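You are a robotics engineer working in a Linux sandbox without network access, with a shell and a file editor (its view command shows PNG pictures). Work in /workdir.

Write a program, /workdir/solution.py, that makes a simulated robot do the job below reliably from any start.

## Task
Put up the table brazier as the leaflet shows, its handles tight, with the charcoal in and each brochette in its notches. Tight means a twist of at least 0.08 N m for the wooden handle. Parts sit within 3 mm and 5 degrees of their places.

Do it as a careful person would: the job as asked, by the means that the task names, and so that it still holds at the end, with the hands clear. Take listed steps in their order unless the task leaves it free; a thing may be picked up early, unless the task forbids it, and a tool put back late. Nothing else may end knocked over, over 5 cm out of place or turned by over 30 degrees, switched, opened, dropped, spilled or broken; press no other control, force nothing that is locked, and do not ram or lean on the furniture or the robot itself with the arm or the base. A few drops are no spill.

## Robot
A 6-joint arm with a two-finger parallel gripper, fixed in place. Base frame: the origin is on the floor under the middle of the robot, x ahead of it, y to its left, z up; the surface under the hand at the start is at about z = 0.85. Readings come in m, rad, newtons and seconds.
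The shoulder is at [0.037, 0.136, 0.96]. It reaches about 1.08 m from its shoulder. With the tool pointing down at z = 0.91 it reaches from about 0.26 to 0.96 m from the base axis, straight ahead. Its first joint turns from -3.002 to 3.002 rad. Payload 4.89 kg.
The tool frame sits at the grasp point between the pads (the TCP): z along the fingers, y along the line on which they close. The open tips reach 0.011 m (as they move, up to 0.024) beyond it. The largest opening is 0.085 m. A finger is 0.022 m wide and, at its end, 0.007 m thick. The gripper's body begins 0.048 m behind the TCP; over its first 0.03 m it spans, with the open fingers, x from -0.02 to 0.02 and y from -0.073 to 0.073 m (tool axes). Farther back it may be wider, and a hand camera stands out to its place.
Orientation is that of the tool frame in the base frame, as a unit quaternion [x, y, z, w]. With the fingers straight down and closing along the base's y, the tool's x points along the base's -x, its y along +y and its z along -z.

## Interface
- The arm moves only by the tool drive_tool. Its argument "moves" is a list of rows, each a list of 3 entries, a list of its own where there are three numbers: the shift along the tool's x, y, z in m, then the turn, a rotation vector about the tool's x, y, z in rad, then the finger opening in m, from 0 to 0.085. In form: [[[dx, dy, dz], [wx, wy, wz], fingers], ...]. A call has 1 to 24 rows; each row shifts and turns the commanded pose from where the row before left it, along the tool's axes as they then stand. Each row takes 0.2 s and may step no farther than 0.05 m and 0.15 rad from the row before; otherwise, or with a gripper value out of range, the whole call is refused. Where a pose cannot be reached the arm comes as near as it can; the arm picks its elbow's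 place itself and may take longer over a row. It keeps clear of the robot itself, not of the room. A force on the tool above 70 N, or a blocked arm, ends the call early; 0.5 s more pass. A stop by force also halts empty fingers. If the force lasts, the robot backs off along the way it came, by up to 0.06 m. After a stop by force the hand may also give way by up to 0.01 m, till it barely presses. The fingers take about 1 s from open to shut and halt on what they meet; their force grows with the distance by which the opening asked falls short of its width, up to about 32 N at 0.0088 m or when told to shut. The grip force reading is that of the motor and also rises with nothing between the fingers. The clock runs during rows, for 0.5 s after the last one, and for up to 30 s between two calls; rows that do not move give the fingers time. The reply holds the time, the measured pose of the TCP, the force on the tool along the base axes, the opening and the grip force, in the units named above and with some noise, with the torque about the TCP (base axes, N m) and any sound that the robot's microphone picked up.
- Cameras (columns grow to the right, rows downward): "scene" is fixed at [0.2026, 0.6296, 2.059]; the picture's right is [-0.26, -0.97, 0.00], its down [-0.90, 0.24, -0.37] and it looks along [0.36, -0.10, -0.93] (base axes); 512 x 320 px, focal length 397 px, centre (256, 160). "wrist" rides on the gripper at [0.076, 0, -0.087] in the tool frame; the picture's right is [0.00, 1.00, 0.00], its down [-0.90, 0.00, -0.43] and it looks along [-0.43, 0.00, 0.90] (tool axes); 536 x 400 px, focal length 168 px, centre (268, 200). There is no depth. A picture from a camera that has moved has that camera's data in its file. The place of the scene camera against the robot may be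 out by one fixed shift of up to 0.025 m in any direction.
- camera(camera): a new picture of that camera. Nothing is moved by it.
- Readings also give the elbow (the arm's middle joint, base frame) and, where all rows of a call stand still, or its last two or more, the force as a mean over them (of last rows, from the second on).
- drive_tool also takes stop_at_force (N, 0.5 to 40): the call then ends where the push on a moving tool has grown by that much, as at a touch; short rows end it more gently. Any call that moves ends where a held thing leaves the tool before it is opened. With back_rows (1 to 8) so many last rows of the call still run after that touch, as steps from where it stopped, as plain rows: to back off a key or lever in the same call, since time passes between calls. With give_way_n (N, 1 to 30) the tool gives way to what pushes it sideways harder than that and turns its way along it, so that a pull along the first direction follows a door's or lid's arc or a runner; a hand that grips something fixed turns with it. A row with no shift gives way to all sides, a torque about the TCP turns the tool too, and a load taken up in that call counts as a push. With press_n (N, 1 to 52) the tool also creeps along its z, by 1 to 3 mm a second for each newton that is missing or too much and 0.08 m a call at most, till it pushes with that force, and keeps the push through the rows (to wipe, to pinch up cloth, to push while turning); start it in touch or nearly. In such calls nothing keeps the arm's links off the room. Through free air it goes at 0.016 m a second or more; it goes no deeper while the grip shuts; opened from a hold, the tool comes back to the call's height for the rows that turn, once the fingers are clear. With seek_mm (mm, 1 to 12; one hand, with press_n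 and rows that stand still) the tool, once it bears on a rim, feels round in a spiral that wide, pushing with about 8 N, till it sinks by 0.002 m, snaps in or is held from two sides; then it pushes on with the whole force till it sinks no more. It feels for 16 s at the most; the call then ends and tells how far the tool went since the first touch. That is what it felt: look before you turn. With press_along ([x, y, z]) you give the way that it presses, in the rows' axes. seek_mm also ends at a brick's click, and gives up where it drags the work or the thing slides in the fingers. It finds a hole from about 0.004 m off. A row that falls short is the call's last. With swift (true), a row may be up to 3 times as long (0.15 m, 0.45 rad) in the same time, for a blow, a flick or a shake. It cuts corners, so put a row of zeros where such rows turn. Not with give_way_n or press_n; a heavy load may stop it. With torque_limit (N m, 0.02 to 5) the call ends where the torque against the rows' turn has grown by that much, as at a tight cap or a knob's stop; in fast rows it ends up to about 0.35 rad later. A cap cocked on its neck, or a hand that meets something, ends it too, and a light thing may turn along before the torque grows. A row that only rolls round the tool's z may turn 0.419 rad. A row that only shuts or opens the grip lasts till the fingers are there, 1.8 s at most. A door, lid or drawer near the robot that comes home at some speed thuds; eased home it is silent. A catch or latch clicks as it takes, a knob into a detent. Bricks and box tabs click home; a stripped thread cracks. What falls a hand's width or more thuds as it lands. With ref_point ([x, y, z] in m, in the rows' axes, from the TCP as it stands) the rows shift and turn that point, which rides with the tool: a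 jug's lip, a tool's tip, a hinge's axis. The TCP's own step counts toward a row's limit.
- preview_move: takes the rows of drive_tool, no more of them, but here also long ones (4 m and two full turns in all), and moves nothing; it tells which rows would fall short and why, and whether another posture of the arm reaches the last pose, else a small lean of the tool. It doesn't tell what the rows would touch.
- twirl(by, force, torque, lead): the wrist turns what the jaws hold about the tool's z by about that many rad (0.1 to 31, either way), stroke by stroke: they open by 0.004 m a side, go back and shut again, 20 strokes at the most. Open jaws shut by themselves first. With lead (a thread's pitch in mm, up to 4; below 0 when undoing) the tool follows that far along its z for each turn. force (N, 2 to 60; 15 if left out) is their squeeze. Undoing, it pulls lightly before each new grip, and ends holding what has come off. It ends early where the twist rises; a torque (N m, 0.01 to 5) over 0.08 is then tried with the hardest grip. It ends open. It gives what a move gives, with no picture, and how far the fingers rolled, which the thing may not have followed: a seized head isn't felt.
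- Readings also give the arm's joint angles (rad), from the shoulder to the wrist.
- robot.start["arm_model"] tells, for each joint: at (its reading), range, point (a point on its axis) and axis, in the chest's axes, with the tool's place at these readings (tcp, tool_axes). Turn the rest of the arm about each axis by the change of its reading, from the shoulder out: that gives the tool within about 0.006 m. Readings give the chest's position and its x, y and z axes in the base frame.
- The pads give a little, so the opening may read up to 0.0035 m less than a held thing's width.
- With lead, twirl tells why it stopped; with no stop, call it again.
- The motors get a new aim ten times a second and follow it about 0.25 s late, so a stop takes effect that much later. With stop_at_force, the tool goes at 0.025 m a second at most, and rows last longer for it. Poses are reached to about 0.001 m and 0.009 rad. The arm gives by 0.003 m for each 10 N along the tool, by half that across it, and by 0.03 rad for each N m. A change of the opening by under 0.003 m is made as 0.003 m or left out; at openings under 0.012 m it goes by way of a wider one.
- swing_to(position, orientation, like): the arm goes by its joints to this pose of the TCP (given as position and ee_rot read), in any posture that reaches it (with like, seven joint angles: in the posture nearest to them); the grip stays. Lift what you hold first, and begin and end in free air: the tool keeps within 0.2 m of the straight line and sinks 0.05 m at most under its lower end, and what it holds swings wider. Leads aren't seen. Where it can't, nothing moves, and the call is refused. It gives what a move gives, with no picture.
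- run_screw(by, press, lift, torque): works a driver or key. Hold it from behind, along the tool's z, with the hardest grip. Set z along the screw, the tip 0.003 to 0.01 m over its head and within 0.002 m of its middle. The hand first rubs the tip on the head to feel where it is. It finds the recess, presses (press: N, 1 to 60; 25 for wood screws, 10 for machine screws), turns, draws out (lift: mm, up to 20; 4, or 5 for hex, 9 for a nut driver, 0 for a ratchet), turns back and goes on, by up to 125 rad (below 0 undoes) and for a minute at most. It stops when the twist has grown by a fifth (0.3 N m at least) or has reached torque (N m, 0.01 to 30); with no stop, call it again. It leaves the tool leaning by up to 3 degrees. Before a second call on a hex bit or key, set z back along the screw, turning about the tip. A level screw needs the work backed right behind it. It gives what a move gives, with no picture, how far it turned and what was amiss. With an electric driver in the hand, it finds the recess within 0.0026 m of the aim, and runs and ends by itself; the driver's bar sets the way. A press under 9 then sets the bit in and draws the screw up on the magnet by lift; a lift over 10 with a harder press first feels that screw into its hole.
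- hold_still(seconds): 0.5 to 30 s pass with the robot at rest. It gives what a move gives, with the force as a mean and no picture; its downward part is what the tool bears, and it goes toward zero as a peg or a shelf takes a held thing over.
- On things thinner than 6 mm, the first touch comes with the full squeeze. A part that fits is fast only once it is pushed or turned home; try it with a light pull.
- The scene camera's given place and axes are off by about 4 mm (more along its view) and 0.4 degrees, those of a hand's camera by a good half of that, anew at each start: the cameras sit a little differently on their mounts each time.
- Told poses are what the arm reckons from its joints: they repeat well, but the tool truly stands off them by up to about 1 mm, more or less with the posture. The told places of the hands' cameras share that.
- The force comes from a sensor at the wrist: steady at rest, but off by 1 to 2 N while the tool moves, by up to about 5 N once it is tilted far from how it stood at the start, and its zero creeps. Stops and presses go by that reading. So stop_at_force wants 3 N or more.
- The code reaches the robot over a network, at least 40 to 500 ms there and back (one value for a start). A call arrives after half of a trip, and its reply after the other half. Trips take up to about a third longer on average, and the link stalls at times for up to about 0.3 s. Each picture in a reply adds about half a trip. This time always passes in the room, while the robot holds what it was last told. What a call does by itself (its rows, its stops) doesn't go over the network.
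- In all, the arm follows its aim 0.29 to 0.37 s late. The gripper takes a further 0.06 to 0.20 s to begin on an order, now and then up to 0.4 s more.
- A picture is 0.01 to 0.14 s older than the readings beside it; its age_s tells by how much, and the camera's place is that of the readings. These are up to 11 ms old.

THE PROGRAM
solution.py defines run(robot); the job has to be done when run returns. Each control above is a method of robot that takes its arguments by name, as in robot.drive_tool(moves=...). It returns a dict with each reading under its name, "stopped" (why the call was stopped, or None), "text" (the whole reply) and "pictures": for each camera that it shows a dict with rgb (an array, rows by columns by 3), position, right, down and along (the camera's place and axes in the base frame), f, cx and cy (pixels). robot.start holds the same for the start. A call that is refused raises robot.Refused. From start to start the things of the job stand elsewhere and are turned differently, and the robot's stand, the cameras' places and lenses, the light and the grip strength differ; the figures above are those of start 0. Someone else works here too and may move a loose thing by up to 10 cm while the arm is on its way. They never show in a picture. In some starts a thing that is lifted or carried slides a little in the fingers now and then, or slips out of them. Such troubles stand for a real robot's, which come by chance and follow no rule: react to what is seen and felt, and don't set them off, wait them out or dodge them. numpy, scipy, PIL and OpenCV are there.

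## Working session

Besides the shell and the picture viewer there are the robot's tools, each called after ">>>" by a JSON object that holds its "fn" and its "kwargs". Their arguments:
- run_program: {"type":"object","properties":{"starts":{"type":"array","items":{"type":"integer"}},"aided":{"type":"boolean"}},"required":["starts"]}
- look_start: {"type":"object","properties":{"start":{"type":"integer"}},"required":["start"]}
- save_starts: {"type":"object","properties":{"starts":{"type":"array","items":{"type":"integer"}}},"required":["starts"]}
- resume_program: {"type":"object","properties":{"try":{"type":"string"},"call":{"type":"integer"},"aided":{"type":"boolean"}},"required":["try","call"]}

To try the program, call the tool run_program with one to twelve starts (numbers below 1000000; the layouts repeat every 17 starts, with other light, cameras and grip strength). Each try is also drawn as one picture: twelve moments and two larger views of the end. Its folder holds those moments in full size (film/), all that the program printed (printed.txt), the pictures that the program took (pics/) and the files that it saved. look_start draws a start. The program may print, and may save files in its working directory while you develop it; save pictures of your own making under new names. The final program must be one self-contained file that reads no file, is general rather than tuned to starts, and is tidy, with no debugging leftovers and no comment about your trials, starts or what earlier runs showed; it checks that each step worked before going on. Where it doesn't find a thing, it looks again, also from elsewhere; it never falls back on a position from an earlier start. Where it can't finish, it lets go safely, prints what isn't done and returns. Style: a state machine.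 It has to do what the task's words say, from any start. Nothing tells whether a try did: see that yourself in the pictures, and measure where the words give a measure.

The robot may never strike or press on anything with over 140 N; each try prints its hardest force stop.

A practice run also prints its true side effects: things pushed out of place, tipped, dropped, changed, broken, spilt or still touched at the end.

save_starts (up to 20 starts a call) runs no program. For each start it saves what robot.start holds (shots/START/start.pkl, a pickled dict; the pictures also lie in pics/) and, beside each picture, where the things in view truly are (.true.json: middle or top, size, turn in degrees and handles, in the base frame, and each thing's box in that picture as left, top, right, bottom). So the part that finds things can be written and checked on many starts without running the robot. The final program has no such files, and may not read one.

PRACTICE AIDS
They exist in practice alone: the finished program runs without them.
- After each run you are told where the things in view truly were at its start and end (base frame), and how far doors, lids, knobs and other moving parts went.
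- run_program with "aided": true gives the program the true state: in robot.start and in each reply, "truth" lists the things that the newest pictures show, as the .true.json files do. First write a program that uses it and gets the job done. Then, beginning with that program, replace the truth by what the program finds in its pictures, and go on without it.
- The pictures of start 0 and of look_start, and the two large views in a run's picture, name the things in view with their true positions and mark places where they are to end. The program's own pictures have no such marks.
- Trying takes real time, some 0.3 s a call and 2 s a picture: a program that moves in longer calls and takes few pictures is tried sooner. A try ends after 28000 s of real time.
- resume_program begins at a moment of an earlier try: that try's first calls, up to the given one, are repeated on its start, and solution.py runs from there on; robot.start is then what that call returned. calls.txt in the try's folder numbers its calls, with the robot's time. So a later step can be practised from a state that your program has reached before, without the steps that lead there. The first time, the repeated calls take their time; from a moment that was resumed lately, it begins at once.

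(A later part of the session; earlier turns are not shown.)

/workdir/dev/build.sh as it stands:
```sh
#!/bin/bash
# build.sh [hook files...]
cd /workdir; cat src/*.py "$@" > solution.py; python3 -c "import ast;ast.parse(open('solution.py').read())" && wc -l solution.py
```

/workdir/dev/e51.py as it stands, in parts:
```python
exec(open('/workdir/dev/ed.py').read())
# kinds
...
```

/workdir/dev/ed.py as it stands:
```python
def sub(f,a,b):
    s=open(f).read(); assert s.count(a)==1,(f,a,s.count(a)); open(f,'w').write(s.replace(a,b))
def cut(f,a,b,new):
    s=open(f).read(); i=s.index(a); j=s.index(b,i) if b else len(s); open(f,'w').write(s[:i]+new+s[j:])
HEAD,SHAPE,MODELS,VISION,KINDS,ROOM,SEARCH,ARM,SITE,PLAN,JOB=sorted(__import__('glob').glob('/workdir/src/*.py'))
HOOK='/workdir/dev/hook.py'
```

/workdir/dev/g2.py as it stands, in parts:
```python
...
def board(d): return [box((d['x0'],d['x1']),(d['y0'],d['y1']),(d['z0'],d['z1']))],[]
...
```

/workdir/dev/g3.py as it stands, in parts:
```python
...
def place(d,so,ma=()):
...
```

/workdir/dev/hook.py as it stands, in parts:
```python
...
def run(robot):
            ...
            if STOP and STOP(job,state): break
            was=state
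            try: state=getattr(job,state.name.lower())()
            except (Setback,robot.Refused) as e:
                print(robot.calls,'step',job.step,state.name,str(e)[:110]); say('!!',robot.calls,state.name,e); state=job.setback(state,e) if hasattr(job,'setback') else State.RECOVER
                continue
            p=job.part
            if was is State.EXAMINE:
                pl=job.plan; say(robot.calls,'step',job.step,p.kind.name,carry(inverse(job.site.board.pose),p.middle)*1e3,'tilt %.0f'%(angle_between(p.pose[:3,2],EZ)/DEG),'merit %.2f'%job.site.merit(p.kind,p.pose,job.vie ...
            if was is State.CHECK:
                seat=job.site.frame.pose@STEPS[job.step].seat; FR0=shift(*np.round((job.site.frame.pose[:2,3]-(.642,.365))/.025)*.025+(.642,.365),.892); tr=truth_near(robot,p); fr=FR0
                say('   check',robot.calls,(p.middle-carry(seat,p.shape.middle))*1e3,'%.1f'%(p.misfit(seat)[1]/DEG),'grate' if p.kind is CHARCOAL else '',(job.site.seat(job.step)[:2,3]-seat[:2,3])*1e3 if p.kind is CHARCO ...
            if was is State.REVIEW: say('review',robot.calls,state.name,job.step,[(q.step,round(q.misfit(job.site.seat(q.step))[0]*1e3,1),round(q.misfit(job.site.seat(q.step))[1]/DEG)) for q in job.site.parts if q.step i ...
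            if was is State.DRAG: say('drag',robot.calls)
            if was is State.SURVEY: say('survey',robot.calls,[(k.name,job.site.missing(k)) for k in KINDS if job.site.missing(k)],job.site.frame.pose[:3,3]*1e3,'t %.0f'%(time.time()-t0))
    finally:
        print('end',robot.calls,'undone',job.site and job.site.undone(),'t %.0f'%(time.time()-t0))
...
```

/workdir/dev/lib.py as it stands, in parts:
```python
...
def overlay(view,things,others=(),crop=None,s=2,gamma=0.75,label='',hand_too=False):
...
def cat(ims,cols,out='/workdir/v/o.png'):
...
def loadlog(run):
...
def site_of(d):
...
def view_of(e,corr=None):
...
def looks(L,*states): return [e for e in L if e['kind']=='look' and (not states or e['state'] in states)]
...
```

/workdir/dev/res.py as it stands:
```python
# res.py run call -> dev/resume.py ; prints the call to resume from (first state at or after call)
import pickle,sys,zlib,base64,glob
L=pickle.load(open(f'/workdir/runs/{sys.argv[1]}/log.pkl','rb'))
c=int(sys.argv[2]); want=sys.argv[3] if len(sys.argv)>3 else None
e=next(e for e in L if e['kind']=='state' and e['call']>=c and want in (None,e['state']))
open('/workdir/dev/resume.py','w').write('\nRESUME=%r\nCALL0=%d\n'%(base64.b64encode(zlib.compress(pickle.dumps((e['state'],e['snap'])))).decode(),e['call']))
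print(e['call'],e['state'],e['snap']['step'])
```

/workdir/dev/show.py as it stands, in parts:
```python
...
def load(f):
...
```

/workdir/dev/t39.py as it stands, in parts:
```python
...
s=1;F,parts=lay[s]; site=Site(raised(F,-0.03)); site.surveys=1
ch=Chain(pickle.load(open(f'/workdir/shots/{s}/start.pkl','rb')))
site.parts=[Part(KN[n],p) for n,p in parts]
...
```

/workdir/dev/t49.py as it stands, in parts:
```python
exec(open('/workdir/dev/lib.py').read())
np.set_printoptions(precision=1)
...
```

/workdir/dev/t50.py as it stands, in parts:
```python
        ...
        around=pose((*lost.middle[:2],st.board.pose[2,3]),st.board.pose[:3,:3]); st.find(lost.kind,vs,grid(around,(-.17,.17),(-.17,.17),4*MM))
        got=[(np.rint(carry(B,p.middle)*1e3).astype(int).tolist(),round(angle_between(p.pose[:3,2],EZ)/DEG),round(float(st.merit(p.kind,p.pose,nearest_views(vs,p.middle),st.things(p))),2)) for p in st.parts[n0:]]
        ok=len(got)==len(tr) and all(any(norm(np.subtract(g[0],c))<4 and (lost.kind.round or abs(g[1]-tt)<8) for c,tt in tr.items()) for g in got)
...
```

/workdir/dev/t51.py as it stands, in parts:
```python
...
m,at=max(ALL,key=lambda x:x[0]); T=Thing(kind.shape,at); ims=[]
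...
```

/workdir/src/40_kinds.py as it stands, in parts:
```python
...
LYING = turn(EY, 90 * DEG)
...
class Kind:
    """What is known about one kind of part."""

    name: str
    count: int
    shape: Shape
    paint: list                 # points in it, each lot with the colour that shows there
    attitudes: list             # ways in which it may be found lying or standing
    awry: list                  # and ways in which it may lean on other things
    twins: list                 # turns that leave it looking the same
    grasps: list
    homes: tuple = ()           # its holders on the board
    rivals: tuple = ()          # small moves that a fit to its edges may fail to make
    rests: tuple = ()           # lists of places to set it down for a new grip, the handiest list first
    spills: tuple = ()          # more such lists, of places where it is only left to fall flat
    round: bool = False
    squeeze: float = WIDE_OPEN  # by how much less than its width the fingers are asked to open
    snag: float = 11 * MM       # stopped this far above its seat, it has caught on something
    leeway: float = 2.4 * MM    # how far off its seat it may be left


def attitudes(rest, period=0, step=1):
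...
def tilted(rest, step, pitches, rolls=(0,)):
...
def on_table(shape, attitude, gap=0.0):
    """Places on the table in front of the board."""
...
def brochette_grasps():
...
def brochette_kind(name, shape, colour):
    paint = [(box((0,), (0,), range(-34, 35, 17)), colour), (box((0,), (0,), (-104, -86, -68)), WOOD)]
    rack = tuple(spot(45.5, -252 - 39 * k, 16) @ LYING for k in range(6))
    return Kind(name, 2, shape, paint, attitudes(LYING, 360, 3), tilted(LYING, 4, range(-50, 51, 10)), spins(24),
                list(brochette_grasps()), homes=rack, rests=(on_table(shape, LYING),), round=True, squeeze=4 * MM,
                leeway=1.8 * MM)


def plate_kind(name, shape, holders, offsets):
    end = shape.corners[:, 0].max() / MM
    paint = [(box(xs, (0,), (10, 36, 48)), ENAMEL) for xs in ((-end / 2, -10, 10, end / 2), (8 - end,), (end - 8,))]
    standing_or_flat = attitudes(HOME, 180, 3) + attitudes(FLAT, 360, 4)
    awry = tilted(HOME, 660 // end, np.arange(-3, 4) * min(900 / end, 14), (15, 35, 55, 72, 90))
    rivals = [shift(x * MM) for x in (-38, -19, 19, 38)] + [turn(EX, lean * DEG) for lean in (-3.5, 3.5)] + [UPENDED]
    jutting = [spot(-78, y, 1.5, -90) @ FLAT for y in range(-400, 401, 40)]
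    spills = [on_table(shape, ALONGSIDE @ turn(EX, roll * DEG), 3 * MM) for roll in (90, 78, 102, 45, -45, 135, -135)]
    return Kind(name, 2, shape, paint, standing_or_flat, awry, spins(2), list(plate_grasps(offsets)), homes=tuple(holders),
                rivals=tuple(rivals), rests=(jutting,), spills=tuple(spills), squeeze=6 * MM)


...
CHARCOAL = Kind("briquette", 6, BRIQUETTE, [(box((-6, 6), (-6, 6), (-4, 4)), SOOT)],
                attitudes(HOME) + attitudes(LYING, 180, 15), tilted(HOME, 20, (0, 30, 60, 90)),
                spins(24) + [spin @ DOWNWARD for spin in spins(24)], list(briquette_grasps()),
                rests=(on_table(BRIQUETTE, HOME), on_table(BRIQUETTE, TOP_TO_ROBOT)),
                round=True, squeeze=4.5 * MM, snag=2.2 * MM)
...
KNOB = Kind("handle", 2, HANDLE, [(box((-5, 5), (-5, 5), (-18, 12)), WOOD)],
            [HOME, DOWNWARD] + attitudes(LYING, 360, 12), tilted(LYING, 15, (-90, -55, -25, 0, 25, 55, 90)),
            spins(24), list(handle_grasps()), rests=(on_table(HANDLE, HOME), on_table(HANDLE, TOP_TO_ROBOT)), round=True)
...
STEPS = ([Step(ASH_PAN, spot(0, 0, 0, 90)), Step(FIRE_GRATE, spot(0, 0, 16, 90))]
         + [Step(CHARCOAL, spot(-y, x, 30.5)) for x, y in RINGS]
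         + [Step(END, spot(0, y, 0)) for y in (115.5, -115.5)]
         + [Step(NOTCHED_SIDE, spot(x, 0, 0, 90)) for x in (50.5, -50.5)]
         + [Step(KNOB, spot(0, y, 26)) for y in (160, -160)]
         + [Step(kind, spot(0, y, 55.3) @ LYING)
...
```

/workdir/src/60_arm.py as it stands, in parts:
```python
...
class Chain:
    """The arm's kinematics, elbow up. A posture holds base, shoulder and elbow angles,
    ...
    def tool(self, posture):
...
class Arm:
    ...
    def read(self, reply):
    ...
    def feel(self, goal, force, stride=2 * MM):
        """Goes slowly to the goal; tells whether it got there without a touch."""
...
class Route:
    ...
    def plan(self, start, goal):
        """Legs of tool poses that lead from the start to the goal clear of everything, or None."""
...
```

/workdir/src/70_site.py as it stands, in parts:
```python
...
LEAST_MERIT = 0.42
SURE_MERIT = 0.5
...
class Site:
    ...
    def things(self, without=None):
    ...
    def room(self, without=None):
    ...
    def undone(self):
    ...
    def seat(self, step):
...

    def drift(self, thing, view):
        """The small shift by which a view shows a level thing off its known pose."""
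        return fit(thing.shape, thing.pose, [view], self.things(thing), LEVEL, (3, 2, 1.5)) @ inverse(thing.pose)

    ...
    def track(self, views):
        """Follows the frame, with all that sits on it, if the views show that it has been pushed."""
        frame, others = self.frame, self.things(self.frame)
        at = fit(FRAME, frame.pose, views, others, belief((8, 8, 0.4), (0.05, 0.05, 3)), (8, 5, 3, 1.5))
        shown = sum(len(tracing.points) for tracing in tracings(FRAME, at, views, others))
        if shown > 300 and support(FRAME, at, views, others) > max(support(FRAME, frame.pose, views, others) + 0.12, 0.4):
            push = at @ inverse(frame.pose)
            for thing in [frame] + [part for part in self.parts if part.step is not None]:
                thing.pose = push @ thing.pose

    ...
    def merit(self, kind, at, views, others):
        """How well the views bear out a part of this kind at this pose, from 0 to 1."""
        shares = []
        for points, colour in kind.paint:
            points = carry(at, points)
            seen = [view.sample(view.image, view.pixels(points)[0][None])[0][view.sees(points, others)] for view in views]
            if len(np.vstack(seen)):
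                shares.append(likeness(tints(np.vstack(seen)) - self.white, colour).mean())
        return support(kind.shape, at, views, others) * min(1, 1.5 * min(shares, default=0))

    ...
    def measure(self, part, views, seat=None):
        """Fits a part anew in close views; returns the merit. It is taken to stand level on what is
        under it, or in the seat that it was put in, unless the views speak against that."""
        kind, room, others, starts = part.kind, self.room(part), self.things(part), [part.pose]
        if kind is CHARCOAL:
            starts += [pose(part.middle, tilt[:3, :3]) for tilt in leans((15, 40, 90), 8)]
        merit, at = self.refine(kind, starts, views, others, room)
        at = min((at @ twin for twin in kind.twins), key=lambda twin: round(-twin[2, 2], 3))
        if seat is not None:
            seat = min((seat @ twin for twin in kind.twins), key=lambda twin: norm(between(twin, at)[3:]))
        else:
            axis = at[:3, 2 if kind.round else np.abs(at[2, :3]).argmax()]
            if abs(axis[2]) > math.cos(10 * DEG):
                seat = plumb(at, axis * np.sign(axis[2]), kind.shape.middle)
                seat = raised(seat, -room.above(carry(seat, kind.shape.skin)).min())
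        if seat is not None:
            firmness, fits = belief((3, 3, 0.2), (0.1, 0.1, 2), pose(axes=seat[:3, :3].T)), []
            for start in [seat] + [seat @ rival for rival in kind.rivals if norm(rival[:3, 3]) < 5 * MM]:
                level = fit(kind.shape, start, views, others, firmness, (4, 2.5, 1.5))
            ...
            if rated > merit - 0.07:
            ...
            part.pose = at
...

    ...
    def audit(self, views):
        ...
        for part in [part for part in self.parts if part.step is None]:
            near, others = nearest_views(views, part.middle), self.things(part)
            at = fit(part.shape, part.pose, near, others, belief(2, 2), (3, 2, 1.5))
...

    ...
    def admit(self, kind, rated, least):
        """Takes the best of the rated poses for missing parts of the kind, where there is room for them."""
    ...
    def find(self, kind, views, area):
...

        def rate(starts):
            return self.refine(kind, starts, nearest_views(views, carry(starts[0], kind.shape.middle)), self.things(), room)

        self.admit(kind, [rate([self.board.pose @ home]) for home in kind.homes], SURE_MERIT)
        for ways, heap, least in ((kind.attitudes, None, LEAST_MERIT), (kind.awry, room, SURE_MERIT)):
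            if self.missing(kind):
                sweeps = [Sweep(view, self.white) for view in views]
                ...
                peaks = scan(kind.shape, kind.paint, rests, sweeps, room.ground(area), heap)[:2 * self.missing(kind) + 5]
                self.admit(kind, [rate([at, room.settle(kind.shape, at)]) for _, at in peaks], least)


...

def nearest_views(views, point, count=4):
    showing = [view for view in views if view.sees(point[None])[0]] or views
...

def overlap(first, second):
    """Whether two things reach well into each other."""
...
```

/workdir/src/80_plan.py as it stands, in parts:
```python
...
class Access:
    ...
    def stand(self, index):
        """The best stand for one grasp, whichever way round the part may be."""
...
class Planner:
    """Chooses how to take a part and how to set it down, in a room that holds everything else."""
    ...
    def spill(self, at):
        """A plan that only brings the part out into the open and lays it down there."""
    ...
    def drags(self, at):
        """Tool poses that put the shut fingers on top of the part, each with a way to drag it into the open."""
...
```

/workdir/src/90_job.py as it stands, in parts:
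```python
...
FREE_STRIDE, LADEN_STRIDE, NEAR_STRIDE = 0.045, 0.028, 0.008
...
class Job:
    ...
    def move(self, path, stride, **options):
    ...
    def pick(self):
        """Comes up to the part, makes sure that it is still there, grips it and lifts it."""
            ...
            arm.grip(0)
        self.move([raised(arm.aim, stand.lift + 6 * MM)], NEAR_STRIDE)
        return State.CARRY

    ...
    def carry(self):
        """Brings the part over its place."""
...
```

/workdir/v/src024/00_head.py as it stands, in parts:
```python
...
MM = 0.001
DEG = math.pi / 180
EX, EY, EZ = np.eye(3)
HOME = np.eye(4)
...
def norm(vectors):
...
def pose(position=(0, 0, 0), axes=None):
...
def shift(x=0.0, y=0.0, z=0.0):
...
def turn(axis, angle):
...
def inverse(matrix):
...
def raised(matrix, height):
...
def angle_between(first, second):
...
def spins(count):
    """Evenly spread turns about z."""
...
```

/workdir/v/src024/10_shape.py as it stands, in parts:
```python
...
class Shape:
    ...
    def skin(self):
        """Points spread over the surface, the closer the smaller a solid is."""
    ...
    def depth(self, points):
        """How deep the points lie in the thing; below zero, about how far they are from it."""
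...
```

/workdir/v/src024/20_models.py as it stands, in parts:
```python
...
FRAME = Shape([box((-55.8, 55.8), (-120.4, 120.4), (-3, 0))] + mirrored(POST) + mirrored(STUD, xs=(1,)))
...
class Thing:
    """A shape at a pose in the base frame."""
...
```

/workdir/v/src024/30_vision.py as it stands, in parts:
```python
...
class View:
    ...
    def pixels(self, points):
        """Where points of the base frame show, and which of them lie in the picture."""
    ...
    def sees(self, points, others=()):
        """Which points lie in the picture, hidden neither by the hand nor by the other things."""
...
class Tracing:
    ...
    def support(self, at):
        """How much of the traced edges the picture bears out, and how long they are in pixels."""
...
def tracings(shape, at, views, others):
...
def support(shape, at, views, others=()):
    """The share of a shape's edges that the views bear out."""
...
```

View /workdir/v/o.png

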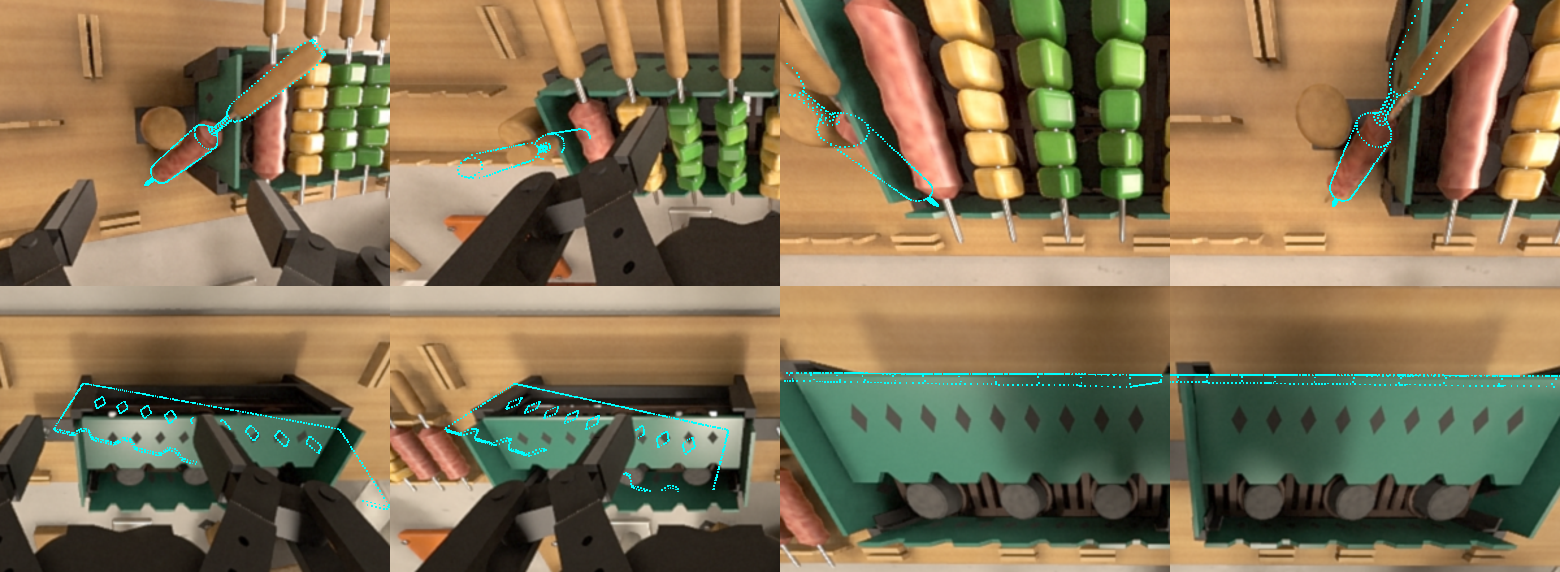

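```bash
cd /workdir; cat > dev/e52.py <<'E'
exec(open('/workdir/dev/ed.py').read())
cut(SITE,'def nearest_views','def overlap','''def nearest_views(views, thing, count=4):
    points = carry(thing.pose, thing.shape.skin[::len(thing.shape.skin) // 28])
    showing = [view for view in views if view.sees(points).mean() > 0.4] or views
    return sorted(showing, key=lambda view: norm(view.eye - thing.middle))[:count]


''')
sub(SITE,'nearest_views(views, part.middle)','nearest_views(views, part)')
sub(SITE,'nearest_views(views, carry(starts[0], kind.shape.middle))','nearest_views(views, Thing(kind.shape, starts[0]))')
sub(SITE,'return support(kind.shape, at, views, others) * min(1, 1.5 * min(shares, default=0))','return kind.credit * support(kind.shape, at, views, others) * min(1, 1.5 * min(shares, default=0))')
sub(KINDS,'''    round: bool = False
''','''    round: bool = False
    credit: float = 1.0         # how much a match of its edges means; long straight ones match by chance
''')
sub(KINDS,'spills=tuple(spills), squeeze=6 * MM)','spills=tuple(spills), credit=0.8, squeeze=6 * MM)')
cut(KINDS,'    return Kind(name, 2, shape, paint, attitudes(LYING','def plate_kind','''    rivals = [turn(spin[:3, 0], 9 * DEG) for spin in spins(4)] + [shift(z=z * MM) for z in (-12, 12)]
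    return Kind(name, 2, shape, paint, attitudes(LYING, 360, 3), tilted(LYING, 4, range(-60, 61, 10)), spins(24),
                list(brochette_grasps()), homes=rack, rivals=tuple(rivals), rests=(on_table(shape, LYING),),
                round=True, squeeze=4 * MM, leeway=1.8 * MM)


''')
sub(SITE,'''[seat @ rival for rival in kind.rivals if norm(rival[:3, 3]) < 5 * MM]''','''[seat @ rival for rival in kind.rivals if np.abs(rival - HOME).max() < 0.1 and norm(rival[:3, 3]) < 5 * MM]''')
E
python3 dev/e52.py; sed -i 's/nearest_views(vs,p.middle)/nearest_views(vs,p)/' dev/t50.py; (python3 dev/t51.py 024_start14 887 a > v/a.txt 2>&1 &  python3 dev/t51.py 018_start5 468 b > v/b.txt 2>&1; wait); tail -15 v/a.txt; tail -16 v/b.txt; python3 -c "
from PIL import Image
a,b=Image.open('v/a.png'),Image.open('v/b.png'); m=Image.new('RGB',(a.width,a.height*2)); m.paste(a,(0,0)); m.paste(b,(0,a.height)); m.save('v/o.png')"
```

```text
scan 34s 27
  0.19 [  12.9 -135.7   69.8] [ 54.5 -34.1 -76.6]
  0.18 [-15.1 -11.7 173.6] [-12.1 -48.5 -86.6]
  0.15 [-23.1   0.3 170.7] [ 40.5 -29.4 -86.6]
  0.14 [-19.1 -39.7 153.7] [-60.4 -22.  -76.6]
  0.14 [ 12.9 -31.7 173.9] [ -5.2  49.7 -86.6]
  0.14 [   4.9 -127.7   80.6] [ 58.7 -49.2 -64.3]
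  0.13 [-27.1 -27.7 149.9] [ -8.7 -49.2 -86.6]
    fit 0.41 [  13.4 -135.8   70.5] [ 56.1 -32.9 -75.9] 4
    fit 0.04 [-14.3 -11.2 122.3] [-43.6 -83.6 -33.2] 4
    fit 0.23 [-23.1   0.8 170.9] [ 39.7 -30.1 -86.7] 4
    fit 0.00 [-19.1 -39.7 153.7] [-60.4 -22.  -76.6] 1
    fit 0.07 [ 13.4 -33.9 176.4] [ -5.9  51.7 -85.4] 2
    fit 0.48 [  12.4 -132.8   68. ] [ 57.2 -47.3 -67. ] 4
    fit 0.00 [-27.1 -27.7 149.9] [ -8.7 -49.2 -86.6] 1
    fit 0.30 [-44.7   1.7  87.6] [ 20.7 -28.4  93.6] 4
scan 117s 103
  0.44 [-21.3   1.6  80.5] [95.1 -0.  30.9]
  0.28 [-33.3 -14.4 135.7] [ 21.5 -42.8  87.8]
  0.22 [-33.3  -2.4  89.4] [53.5 40.  74.4]
  0.22 [-41.3  -2.4 101.4] [25.9 -0.  96.6]
  0.22 [-21.3  -6.4 102.8] [79.  32.4 52.1]
  0.21 [-25.3  25.6  81.8] [79.  32.4 52.1]
  0.21 [-73.3   9.7 118.8] [-44.   50.2  74.4]
    fit 0.70 [-19.   -0.4  73.1] [99.9  0.3 -4.5] 4
    fit 0.39 [-32.7 -15.3 141.3] [ 20.1 -39.9  89.5] 2
    fit 0.23 [-34.7  -1.9  91.2] [48.4 37.4 79.1] 4
    fit 0.37 [-41.3  -1.4 102.6] [21.6 -0.2 97.6] 4
    fit 0.13 [-21.   -4.   79.9] [98.2 16.9  8.9] 3
    fit 0.26 [-23.4   8.1  91.8] [80.3 31.4 50.6] 4
    fit 0.33 [-78.5   8.5 119.1] [-49.7  48.8  71.8] 2
```

View /workdir/v/o.png

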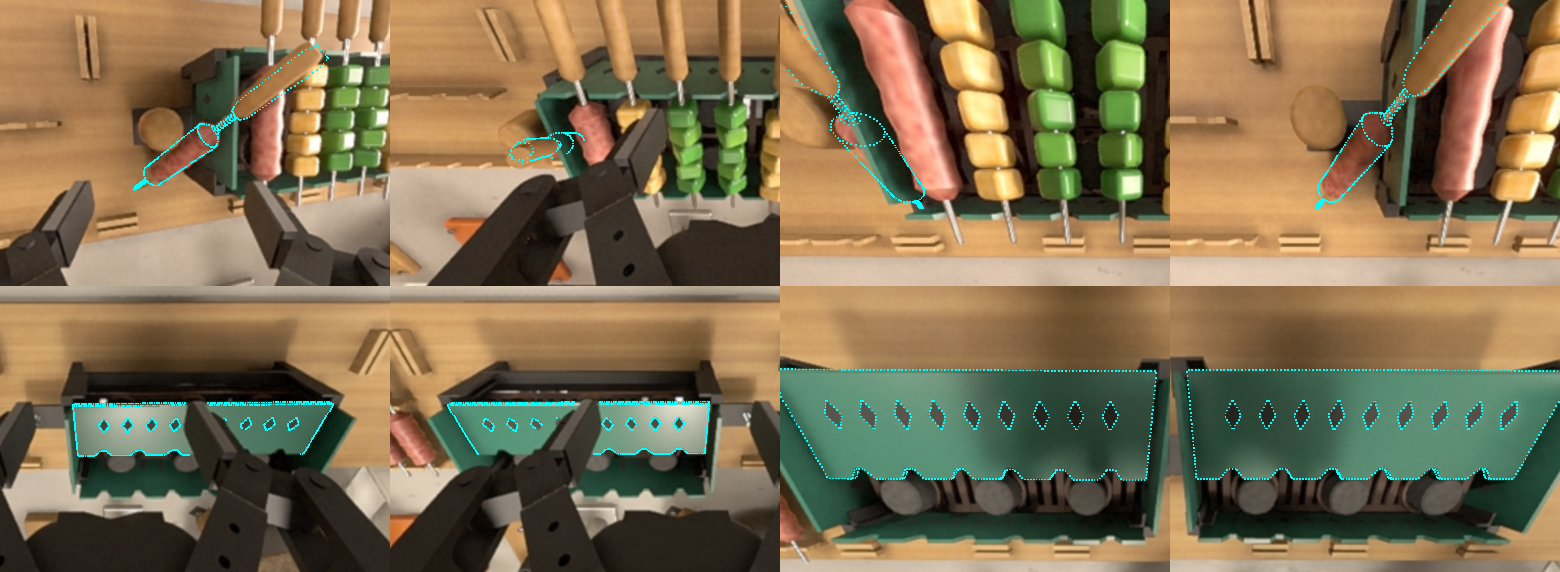

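```bash
cd /workdir; cat > dev/e53.py <<'E'
exec(open('/workdir/dev/ed.py').read())
sub(SITE,'''        for ways, heap, least in ((kind.attitudes, None, LEAST_MERIT), (kind.awry, room, SURE_MERIT)):
''','''        for ways, heap in ((kind.attitudes, None), (kind.awry, room)):
''')
sub(SITE,'''                self.admit(kind, [rate([at, room.settle''','''                least = SURE_MERIT if heap and kind in (CHARCOAL, KNOB) else LEAST_MERIT
                self.admit(kind, [rate([at, room.settle''')
E
python3 dev/e53.py; cat >> dev/t50.py <<'E'
        pickle.dump((os.path.basename(run),e['call'],dict(d,frame=st.frame.pose,parts=[(p.kind.name,p.pose,p.step,p.setbacks) for p in st.parts]),n0),open('/workdir/v/found/%s_%d.pkl'%(os.path.basename(run),e['call']),'wb'))
E
mkdir -p v/found; (python3 dev/t50.py 0 2 side,end,broch > v/a.txt 2>&1 &  python3 dev/t50.py 1 2 side,end,broch > v/b.txt 2>&1; wait); cat v/a.txt v/b.txt | grep -E "BAD|kef|pep|chi|Err|line" | cut -c1-190
```

```text
Still running in the background as job /tmp/bash_jobs.1000/777e4ca9d36b (pid 7056).
```

```bash
cd /workdir; cat /tmp/bash_jobs.1000/777e4ca9d36b/stdout; cat > dev/t52.py <<'E'
exec(open('/workdir/dev/lib.py').read())
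k,n=int(sys.argv[1]),int(sys.argv[2])
for f in sorted(glob.glob('/workdir/v/found/*.pkl'))[k::n]:
    run,call,d,n0=pickle.load(open(f,'rb')); s=int(run.split('start')[1])
    if len(sys.argv)>3 and not any(w in f for w in sys.argv[3].split(',')): continue
    if s in(13,14): s=1
    ch=Chain(pickle.load(open(f'/workdir/shots/{s}/start.pkl','rb'))); st=site_of(d); B=inverse(st.board.pose)
    for p in st.parts[n0:]:
        n_=(B@p.pose)[:3,1]; c=carry(B,p.middle)*1e3
        if not p.kind.round and (abs(n_[2])<.1 and c[2]<32 or abs(n_[2])>.998 and (c[2]<-8 or c[0]<-60)) and len(sys.argv)<4: continue
        t=time.time(); P=Planner(ch,st.room(p),p.kind); step=next(i for i in st.undone() if STEPS[i].kind is p.kind); pl=P.plan(p.pose,st.seat(step),p.kind.rests); how='plan'
        if pl.cost==np.inf: pl=P.spill(p.pose); how='spill'
        if pl.cost==np.inf: txt='NONE drags %d'%len(list(itertools.islice(P.drags(p.pose),3)))
        else: txt='%s %.1f final %d w %.0f open %.0f slant %.0f rel %.0f tip %d to %s'%(how,pl.cost,pl.final,pl.grasp.width*1e3,pl.pick.opening*1e3,angle_between(pl.pick.tool[:3,2],-EZ)/DEG,np.arcsin(abs(pl.grasp.tool[1,1]))/DEG,pl.grasp.tip is not None,(carry(B,pl.place.at[:3,3])*1e3).astype(int))
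        print(run.replace('_start',' '),call,p.kind.name[:5],c.astype(int),'tilt %.0f'%(angle_between(p.pose[:3,2],EZ)/DEG),txt,'%.0fs'%(time.time()-t),flush=True)
E
(python3 dev/t52.py 0 2 > v/a.txt 2>&1 &  python3 dev/t52.py 1 2 > v/b.txt 2>&1; wait); sort v/a.txt v/b.txt
```

```text
024 1 377 notch BAD [([45, 0, 61], 5, 0.55)] {(49, 0, 59): 3} 19s 
024 12 789 chick BAD [([8, -252, 25], 96, 0.59)] {} 4s 
024 6 828 kefta BAD [([41, -151, 26], 105, 0.73)] {} 11s 
018 14 542 chick BAD [([24, -330, 16], 90, 0.69), ([23, -368, 17], 90, 0.68)] {(24, -330, 16): 0} 3s 
024 14 887 kefta BAD [([12, -133, 68], 132, 0.48)] {} 50s 
024 16 727 kefta BAD [([-128, -170, 9], 80, 0.72)] {} 12s 
024 7 356 end p BAD [([40, 223, 1], 90, 0.65)] {(-9, 120, 88): 41, (40, 224, 1): 90} 19s 
024 7 629 notch BAD [([-139, 281, -4], 75, 0.75)] {(-140, 281, -4): 76, (36, -24, 71): 57} 226s 
024 7 651 notch BAD [] {(36, -24, 71): 57} 215s [ 1.1  0.   0.1 -0.1  0.   1.3]
024 9 760 peppe BAD [([16, -341, 15], 99, 0.45)] {} 14s 
018 11 774 kefta BAD [([24, -256, 18], 87, 0.63)] {} 4s 
018 11 774 kefta [  23 -256   18] tilt 87 plan 1.8 final 1 w 12 open 26 slant 7 rel 90 tip 0 to [ 0 85 85] 1s
018 12 541 notch [-149  105   -3] tilt 100 plan 7.2 final 0 w 60 open 74 slant 10 rel 0 tip 0 to [-77 359   1] 1s
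018 14 542 chick [  23 -329   16] tilt 90 plan 1.4 final 1 w 12 open 26 slant 1 rel 90 tip 0 to [  0 -51  85] 1s
018 14 542 chick [  23 -368   16] tilt 90 plan 1.5 final 1 w 12 open 26 slant 1 rel 90 tip 0 to [  0 -51  85] 0s
018 5 468 notch [-18   0  73] tilt 93 plan 7.3 final 0 w 60 open 74 slant 3 rel 0 tip 0 to [-78 360   1] 1s
018 7 337 end p [-150  -64   -3] tilt 81 plan 6.9 final 0 w 60 open 74 slant 10 rel 0 tip 0 to [-78 280   1] 0s
018 8 336 end p [-157  -62   -4] tilt 81 plan 6.9 final 0 w 60 open 74 slant 9 rel 0 tip 0 to [-77 279   1] 0s
024 1 377 notch [45  0 60] tilt 5 plan 2.2 final 1 w 3 open 17 slant 5 rel 90 tip 0 to [50  0 29] 1s
024 1 577 notch [-130  173   -1] tilt 108 spill 7.3 final 0 w 60 open 74 slant 8 rel 10 tip 0 to [-210   80    4] 1s
024 10 578 end p [-127 -243    2] tilt 90 plan 7.2 final 0 w 60 open 68 slant 17 rel 0 tip 0 to [-78 280   1] 0s
024 12 789 chick [   7 -252   25] tilt 96 plan 1.0 final 1 w 12 open 26 slant 7 rel 90 tip 0 to [ 0 50 85] 0s
024 14 887 kefta [  12 -132   67] tilt 132 plan 2.6 final 1 w 12 open 26 slant 43 rel 90 tip 0 to [ 0 84 85] 0s
024 15 361 notch [81 80 11] tilt 77 plan 7.5 final 0 w 60 open 74 slant 13 rel 0 tip 0 to [-78 359   1] 0s
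024 15 495 notch [-122  170    6] tilt 82 plan 7.2 final 0 w 60 open 74 slant 11 rel 0 tip 0 to [-78 359   1] 0s
024 15 541 notch [-134  317   -2] tilt 106 plan 10.4 final 0 w 60 open 74 slant 16 rel 0 tip 0 to [-78 359   1] 0s
024 16 727 kefta [-128 -169    8] tilt 80 plan 1.6 final 1 w 12 open 26 slant 5 rel 90 tip 0 to [ 0 85 85] 0s
024 4 390 notch [  73 -109   25] tilt 32 plan 5.3 final 1 w 3 open 17 slant 34 rel 90 tip 0 to [50  0 29] 0s
024 5 438 end p [-67 170   9] tilt 94 plan 10.5 final 0 w 60 open 65 slant 8 rel 0 tip 0 to [-77 359   1] 0s
024 5 581 notch [-53  -9  50] tilt 30 plan 8.4 final 0 w 60 open 74 slant 58 rel 5 tip 0 to [-77 359   1] 1s
024 6 455 notch [48  0 60] tilt 6 plan 2.3 final 1 w 3 open 17 slant 6 rel 90 tip 0 to [50  0 29] 0s
024 6 828 kefta [  40 -151   25] tilt 105 plan 7.8 final 1 w 12 open 20 slant 40 rel 90 tip 0 to [ 0 85 85] 1s
024 7 356 end p [ 40 223   1] tilt 90 plan 7.0 final 0 w 60 open 74 slant 0 rel 0 tip 0 to [-78 360   1] 0s
024 7 530 notch [ 37 -29  73] tilt 58 plan 5.1 final 1 w 3 open 17 slant 58 rel 90 tip 0 to [50  0 29] 1s
024 7 629 notch [-139  280   -3] tilt 75 plan 9.6 final 0 w 60 open 74 slant 10 rel 5 tip 0 to [-78 360   1] 0s
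024 8 467 notch [83 90 12] tilt 76 plan 7.6 final 0 w 60 open 74 slant 15 rel 0 tip 0 to [-77 360   1] 0s
024 8 599 notch [ 70 154  14] tilt 101 NONE drags 3 1s
024 9 760 peppe [  16 -340   15] tilt 99 plan 3.0 final 1 w 12 open 26 slant 19 rel 90 tip 0 to [ 0 16 85] 0s
```

```bash
cd /workdir; cat > dev/e54.py <<'E'
exec(open('/workdir/dev/ed.py').read())
cut(SITE,'        shown = sum(len(tracing.points)','''            push = at @''','''        shown = sum(len(tracing.points) for tracing in tracings(FRAME, at, views, others))
        if shown < 300 or norm(carry(at - frame.pose, FRAME.corners)).max() < 2.2 * MM:
            return
        if support(FRAME, at, views, others) > max(support(FRAME, frame.pose, views, others) + 0.12, 0.4):
''')
sub(SITE,'''    def drift(''','''    def way_out(self, part):
        """The shortest level shift that takes a part from under the frame."""
        points = carry(inverse(self.frame.pose) @ part.pose, part.shape.skin)
        under = points[points[:, 2] < -4 * MM] * (1, 1, 0) - 1.5 * MM * EZ
        ways = (k * 5 * MM * spin[:3, 0] for k in range(12) for spin in spins(12))
        return self.frame.pose[:3, :3] @ next((way for way in ways if (FRAME.depth(under + way) < -3 * MM).all()), np.zeros(3))

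    def drift(''')
sub(JOB,'''        self.move([raised(arm.aim, stand.lift + 6 * MM)], NEAR_STRIDE)
''','''        way = self.site.way_out(part)
        if way.any():
            arm.feel(pose(way + 2 * MM * EZ) @ arm.aim, 7)
        self.move([raised(arm.aim, stand.lift + 6 * MM)], NEAR_STRIDE)
''')
E
python3 dev/e54.py; python3 dev/res.py 024_start8 540 SURVEY;  python3 dev/res.py 024_start8 578; cat > dev/stop.py <<'E'

STOP=lambda job,state: job.step is not None and job.step>=12
E
dev/build.sh dev/hook.py dev/resume.py dev/stop.py; grep -E "^(57[0-9]|58[0-9]) " runs/024_start8/calls.txt | cut -c1-60
```

```text
540 SURVEY 11
581 CHOOSE 11
2080 solution.py
570 1420.3 s drive_tool
571 1420.4 s camera
572 1424.1 s drive_tool
573 1424.2 s camera
574 1428.2 s drive_tool
575 1431.0 s drive_tool
576 1432.7 s drive_tool
577 1432.8 s camera
578 1436.4 s drive_tool
579 1436.4 s camera
580 1440.5 s drive_tool
581 1440.6 s camera
582 1453.4 s drive_tool
583 1455.7 s drive_tool
584 1455.8 s camera
585 1484.5 s drive_tool
586 1484.6 s camera
587 1487.1 s drive_tool
588 1490.5 s drive_tool
589 1493.9 s drive_tool
```

>>> {"fn": "resume_program", "kwargs": {"try": "024_start8", "call": 580, "aided": true}}

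```text
start 8: the program ran to its end; ended at 2024 s after 185 calls; force stops 0; side effects: none; picture: runs/025_start8/film.png
truly, at the start (base frame, m): brazier frame middle [0.592, 0.465, 0.898], turned -90.0 degrees; ash pan middle [0.532, 0.911, 0.87], turned -6.0 degrees; fire grate middle [0.514, 0.767, 0.873], turned -179.0 degrees; charcoal briquette middle [0.483, 0.631, 0.872], turned 48.0 degrees; charcoal briquette middle [0.415, 0.581, 0.86], turned 89.0 degrees; charcoal briquette middle [0.411, 0.412, 0.86], turned -130.0 degrees; charcoal briquette middle [0.492, 0.461, 0.872], turned -9.0 degrees; charcoal briquette middle [0.411, 0.357, 0.86], turned 41.0 degrees; charcoal briquette middle [0.496, 0.386, 0.872], turned 104.0 degrees; end plate middle [0.524, 0.672, 0.892], turned 0.0 degrees; notched side middle [0.693, 0.585, 0.892], turned -90.0 degrees; end plate middle [0.524, 0.256, 0.892], turned 0.0 degrees; notched side middle [0.693, 0.345, 0.892], turned -90.0 degrees; kefta brochette middle [0.615, 0.213, 0.878], turned -90.0 degrees; chicken brochette middle [0.615, 0.135, 0.878], turned -90.0 degrees; pepper brochette middle [0.615, 0.057, 0.878], turned -90.0 degrees
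truly, at the end (base frame, m): brazier frame middle [0.592, 0.465, 0.898], turned -90.0 degrees; ash pan middle [0.592, 0.465, 0.9], turned 90.0 degrees; fire grate middle [0.592, 0.466, 0.919], turned -90.0 degrees; charcoal briquette middle [0.615, 0.466, 0.922], turned -30.0 degrees; charcoal briquette middle [0.615, 0.534, 0.922], turned 78.0 degrees; charcoal briquette middle [0.568, 0.398, 0.922], turned -146.0 degrees; charcoal briquette middle [0.615, 0.398, 0.922], turned -11.0 degrees; charcoal briquette middle [0.567, 0.466, 0.922], turned 8.0 degrees; charcoal briquette middle [0.568, 0.534, 0.922], turned -42.0 degrees; end plate middle [0.592, 0.35, 0.922], turned 0.0 degrees; notched side middle [0.743, 0.504, 0.851], turned -90.0 degrees; end plate middle [0.592, 0.581, 0.922], turned 0.0 degrees; notched side middle [0.642, 0.466, 0.922], turned -90.0 degrees; kefta brochette middle [0.615, 0.213, 0.878], turned -90.0 degrees; chicken brochette middle [0.615, 0.135, 0.878], turned -90.0 degrees; pepper brochette middle [0.615, 0.018, 0.878], turned -90.0 degrees
596 step 11 PICK the arm did not get through (stopped in row 15: the held thing left the tool; the commanded pose is now the me
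613 step 11 EXAMINE there is no way to take the notched side
633 step 11 EXAMINE there is no way to take the notched side
645 step 11 EXAMINE the notched side is not where it was
663 step 11 EXAMINE the notched side is not where it was
680 step 11 EXAMINE the notched side is not where it was
697 step 11 EXAMINE the notched side is not where it was
714 step 11 EXAMINE there is no way to take the notched side
725 step 11 EXAMINE there is no way to take the notched side
737 step 11 EXAMINE the notched side is not where it was
752 step 11 EXAMINE there is no way to take the notched side
765 step 11 EXAMINE there is no way to take the notched side
not done: notched side, handle, handle, kefta brochette, chicken brochette, pepper brochette, pepper brochette, chicken brochette, kefta brochette
end 766 undone [11, 12, 13, 14, 15, 16, 17, 18, 19] t 578
```

```bash
cd /workdir; cut -c1-150 runs/025_start8/verbose.txt | head -40; cat > dev/t53.py <<'E'
exec(open('/workdir/dev/lib.py').read())
np.set_printoptions(precision=1)
# t53 run calls... : looks with the current part overlaid
L=loadlog(sys.argv[1]); ims=[]
for c in map(int,sys.argv[2:]):
    e=min(looks(L),key=lambda e:abs(e['call']-c)); d=e['snap']; st=site_of(d); v=view_of(e); B=inverse(st.board.pose)
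    p=st.parts[d['part']] if d['part'] is not None else None
    if p and d['hold'] is not None: p.pose=e['tool']@d['hold']
    u,w=v.pixels(p.middle)[0] if p else (268,200); u=int(np.clip(u,170,366)); w=int(np.clip(w,120,280))
    ims.append(overlay(v,[p] if p else [],st.things(p),crop=(u-170,w-120,u+170,w+120),s=1.25,label=f'{e["state"]} {e["call"]}'))
    if p: print(e['call'],e['state'],carry(B,p.middle)*1e3,'x',(B@p.pose)[:3,0]*100,'up',(B@p.pose)[:3,2]*100,[(carry(B,x['centre'])*1e3,x['tilt']) for x in e['truth'] or [] if p.kind.name in x['name'] and norm(p.middle-x['centre'])<.07])
cat(ims,4)
E
python3 dev/t53.py 025_start8 586 592 612 632 644 662 713 764
```

```text
586 step 11 notched side [83.2 90.7 12. ] tilt 77 merit 0.53 plan 7.5 lean 13 final 0 err [0.3 0.7 0.9] t77 t 16
   stop 595 stopped in row 9: the force on the tool chang [-0.7  0.4  3. ]
   stop 596 stopped in row 15: the held thing left the to [-1.2 -0.5  0.4]
!! 596 PICK the arm did not get through (stopped in row 15: the held thing left the tool; the commanded pose is now the measured one)
!! 613 EXAMINE there is no way to take the notched side
   stop 618 stopped in row 12: the force on the tool chan [-0.5  1.   1.7]
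drag 621
!! 633 EXAMINE there is no way to take the notched side
   stop 638 stopped in row 16: the force on the tool chan [-1.2  0.3  1.8]
drag 641
!! 645 EXAMINE the notched side is not where it was
!! 663 EXAMINE the notched side is not where it was
!! 680 EXAMINE the notched side is not where it was
!! 697 EXAMINE the notched side is not where it was
!! 714 EXAMINE there is no way to take the notched side
   stop 718 stopped in row 16: the force on the tool chan [-1.   1.2  1.3]
drag 721
!! 725 EXAMINE there is no way to take the notched side
   stop 729 stopped in row 12: the force on the tool chan [-1.1 -0.1  0.4]
drag 732
!! 737 EXAMINE the notched side is not where it was
!! 752 EXAMINE there is no way to take the notched side
   stop 758 stopped in row 16: the force on the tool chan [-1.3  0.5  0.6]
drag 761
!! 765 EXAMINE there is no way to take the notched side
586 EXAMINE [83.1 90.2 11.3] x [14.2 98.9  2.8] up [ 96.8 -14.5  20.7] [(array([83.6, 90.3, 10.8]), 77)]
592 PICK [83.2 90.7 12. ] x [14.1 99.   3.1] up [ 96.3 -14.4  22.7] [(array([83.6, 90.3, 10.8]), 77)]
613 EXAMINE [137.6  87.   -2.7] x [ -0.2 100.    0. ] up [ 96.6   0.2 -25.7] [(array([137.7,  87.3,  -3.2]), 105)]
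633 EXAMINE [151.8  63.5  -2.5] x [ -0.  100.   -0.3] up [ 96.4  -0.  -26.4] [(array([150.7,  75.3, -11.2]), 90)]
643 EXAMINE [137.   49.5  -5.1] x [ -0.3 100.    0.2] up [ 98.9   0.3 -15. ] [(array([150.7,  74.3, -11.2]), 90)]
663 EXAMINE [152.3  74.7 -10.1] x [ -0.2 100.   -0. ] up [99.6  0.2 -9. ] [(array([150.7,  74.3, -11.2]), 90)]
714 EXAMINE [151.7  74.5  -9.5] x [ -0. 100.   0.] up [99.5  0.1 -9.5] [(array([150.7,  74.3, -11.2]), 90)]
763 EXAMINE [149.8  28.2  -6.6] x [ -0.  100.    0.1] up [ 99.4   0.  -11.1] [(array([151.7,  39.3, -11.2]), 90)]
```

View /workdir/v/o.png

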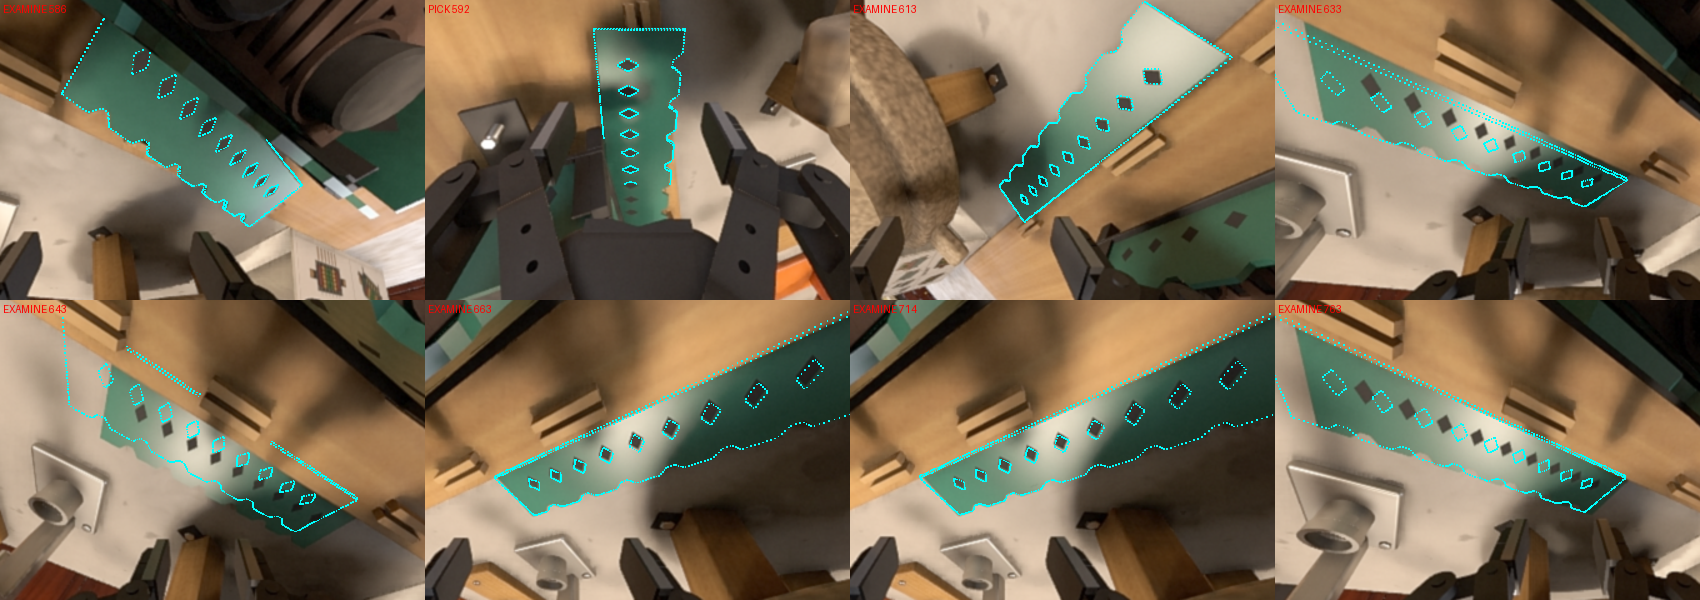

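```bash
cd /workdir; cat > dev/t54.py <<'E'
exec(open('/workdir/dev/lib.py').read())
L=loadlog('024_start4'); E=looks(L); st=site_of(E[-1]['snap']); B=inverse(st.board.pose)
def pick(target,want):
    best=max(E[8:],key=lambda e:-norm(carry(B,e['pic']['position'])-want)+.3*view_of(e).sees(carry(st.board.pose,target+np.array([[0,0,0],[0,.1,0],[0,-.1,0],[0,0,.1]]))).mean()); return view_of(best),best['call']
ims=[]
for tg,w in (((.23,-.1,0),(.05,-.1,.2)),((.23,-.1,0),(.05,.15,.2)),((.23,-.3,0),(0,-.35,.25)),((.23,.15,0),(.05,0,.2))):
    v,c=pick(np.array(tg),np.array(w)); I=overlay(v,[],s=1.6,label=str(c)); d=ImageDraw.Draw(I)
    for x,col in ((.2,'cyan'),(.24,'yellow')):
        P=carry(st.board.pose,[(x,y,-.012) for y in np.arange(-.5,.4,.005)]); q,ok=v.pixels(P)
        for k,(u,w_) in enumerate((q+.5)*1.6):
            if ok[k]:
                d.point((u,w_),fill=col)
                if k%20==0 and x==.2: d.text((u,w_),str(int(-500+k*5)),fill='red')
    ims.append(I)
cat(ims,2)
E
python3 dev/t54.py
```

```text
(no output)
```

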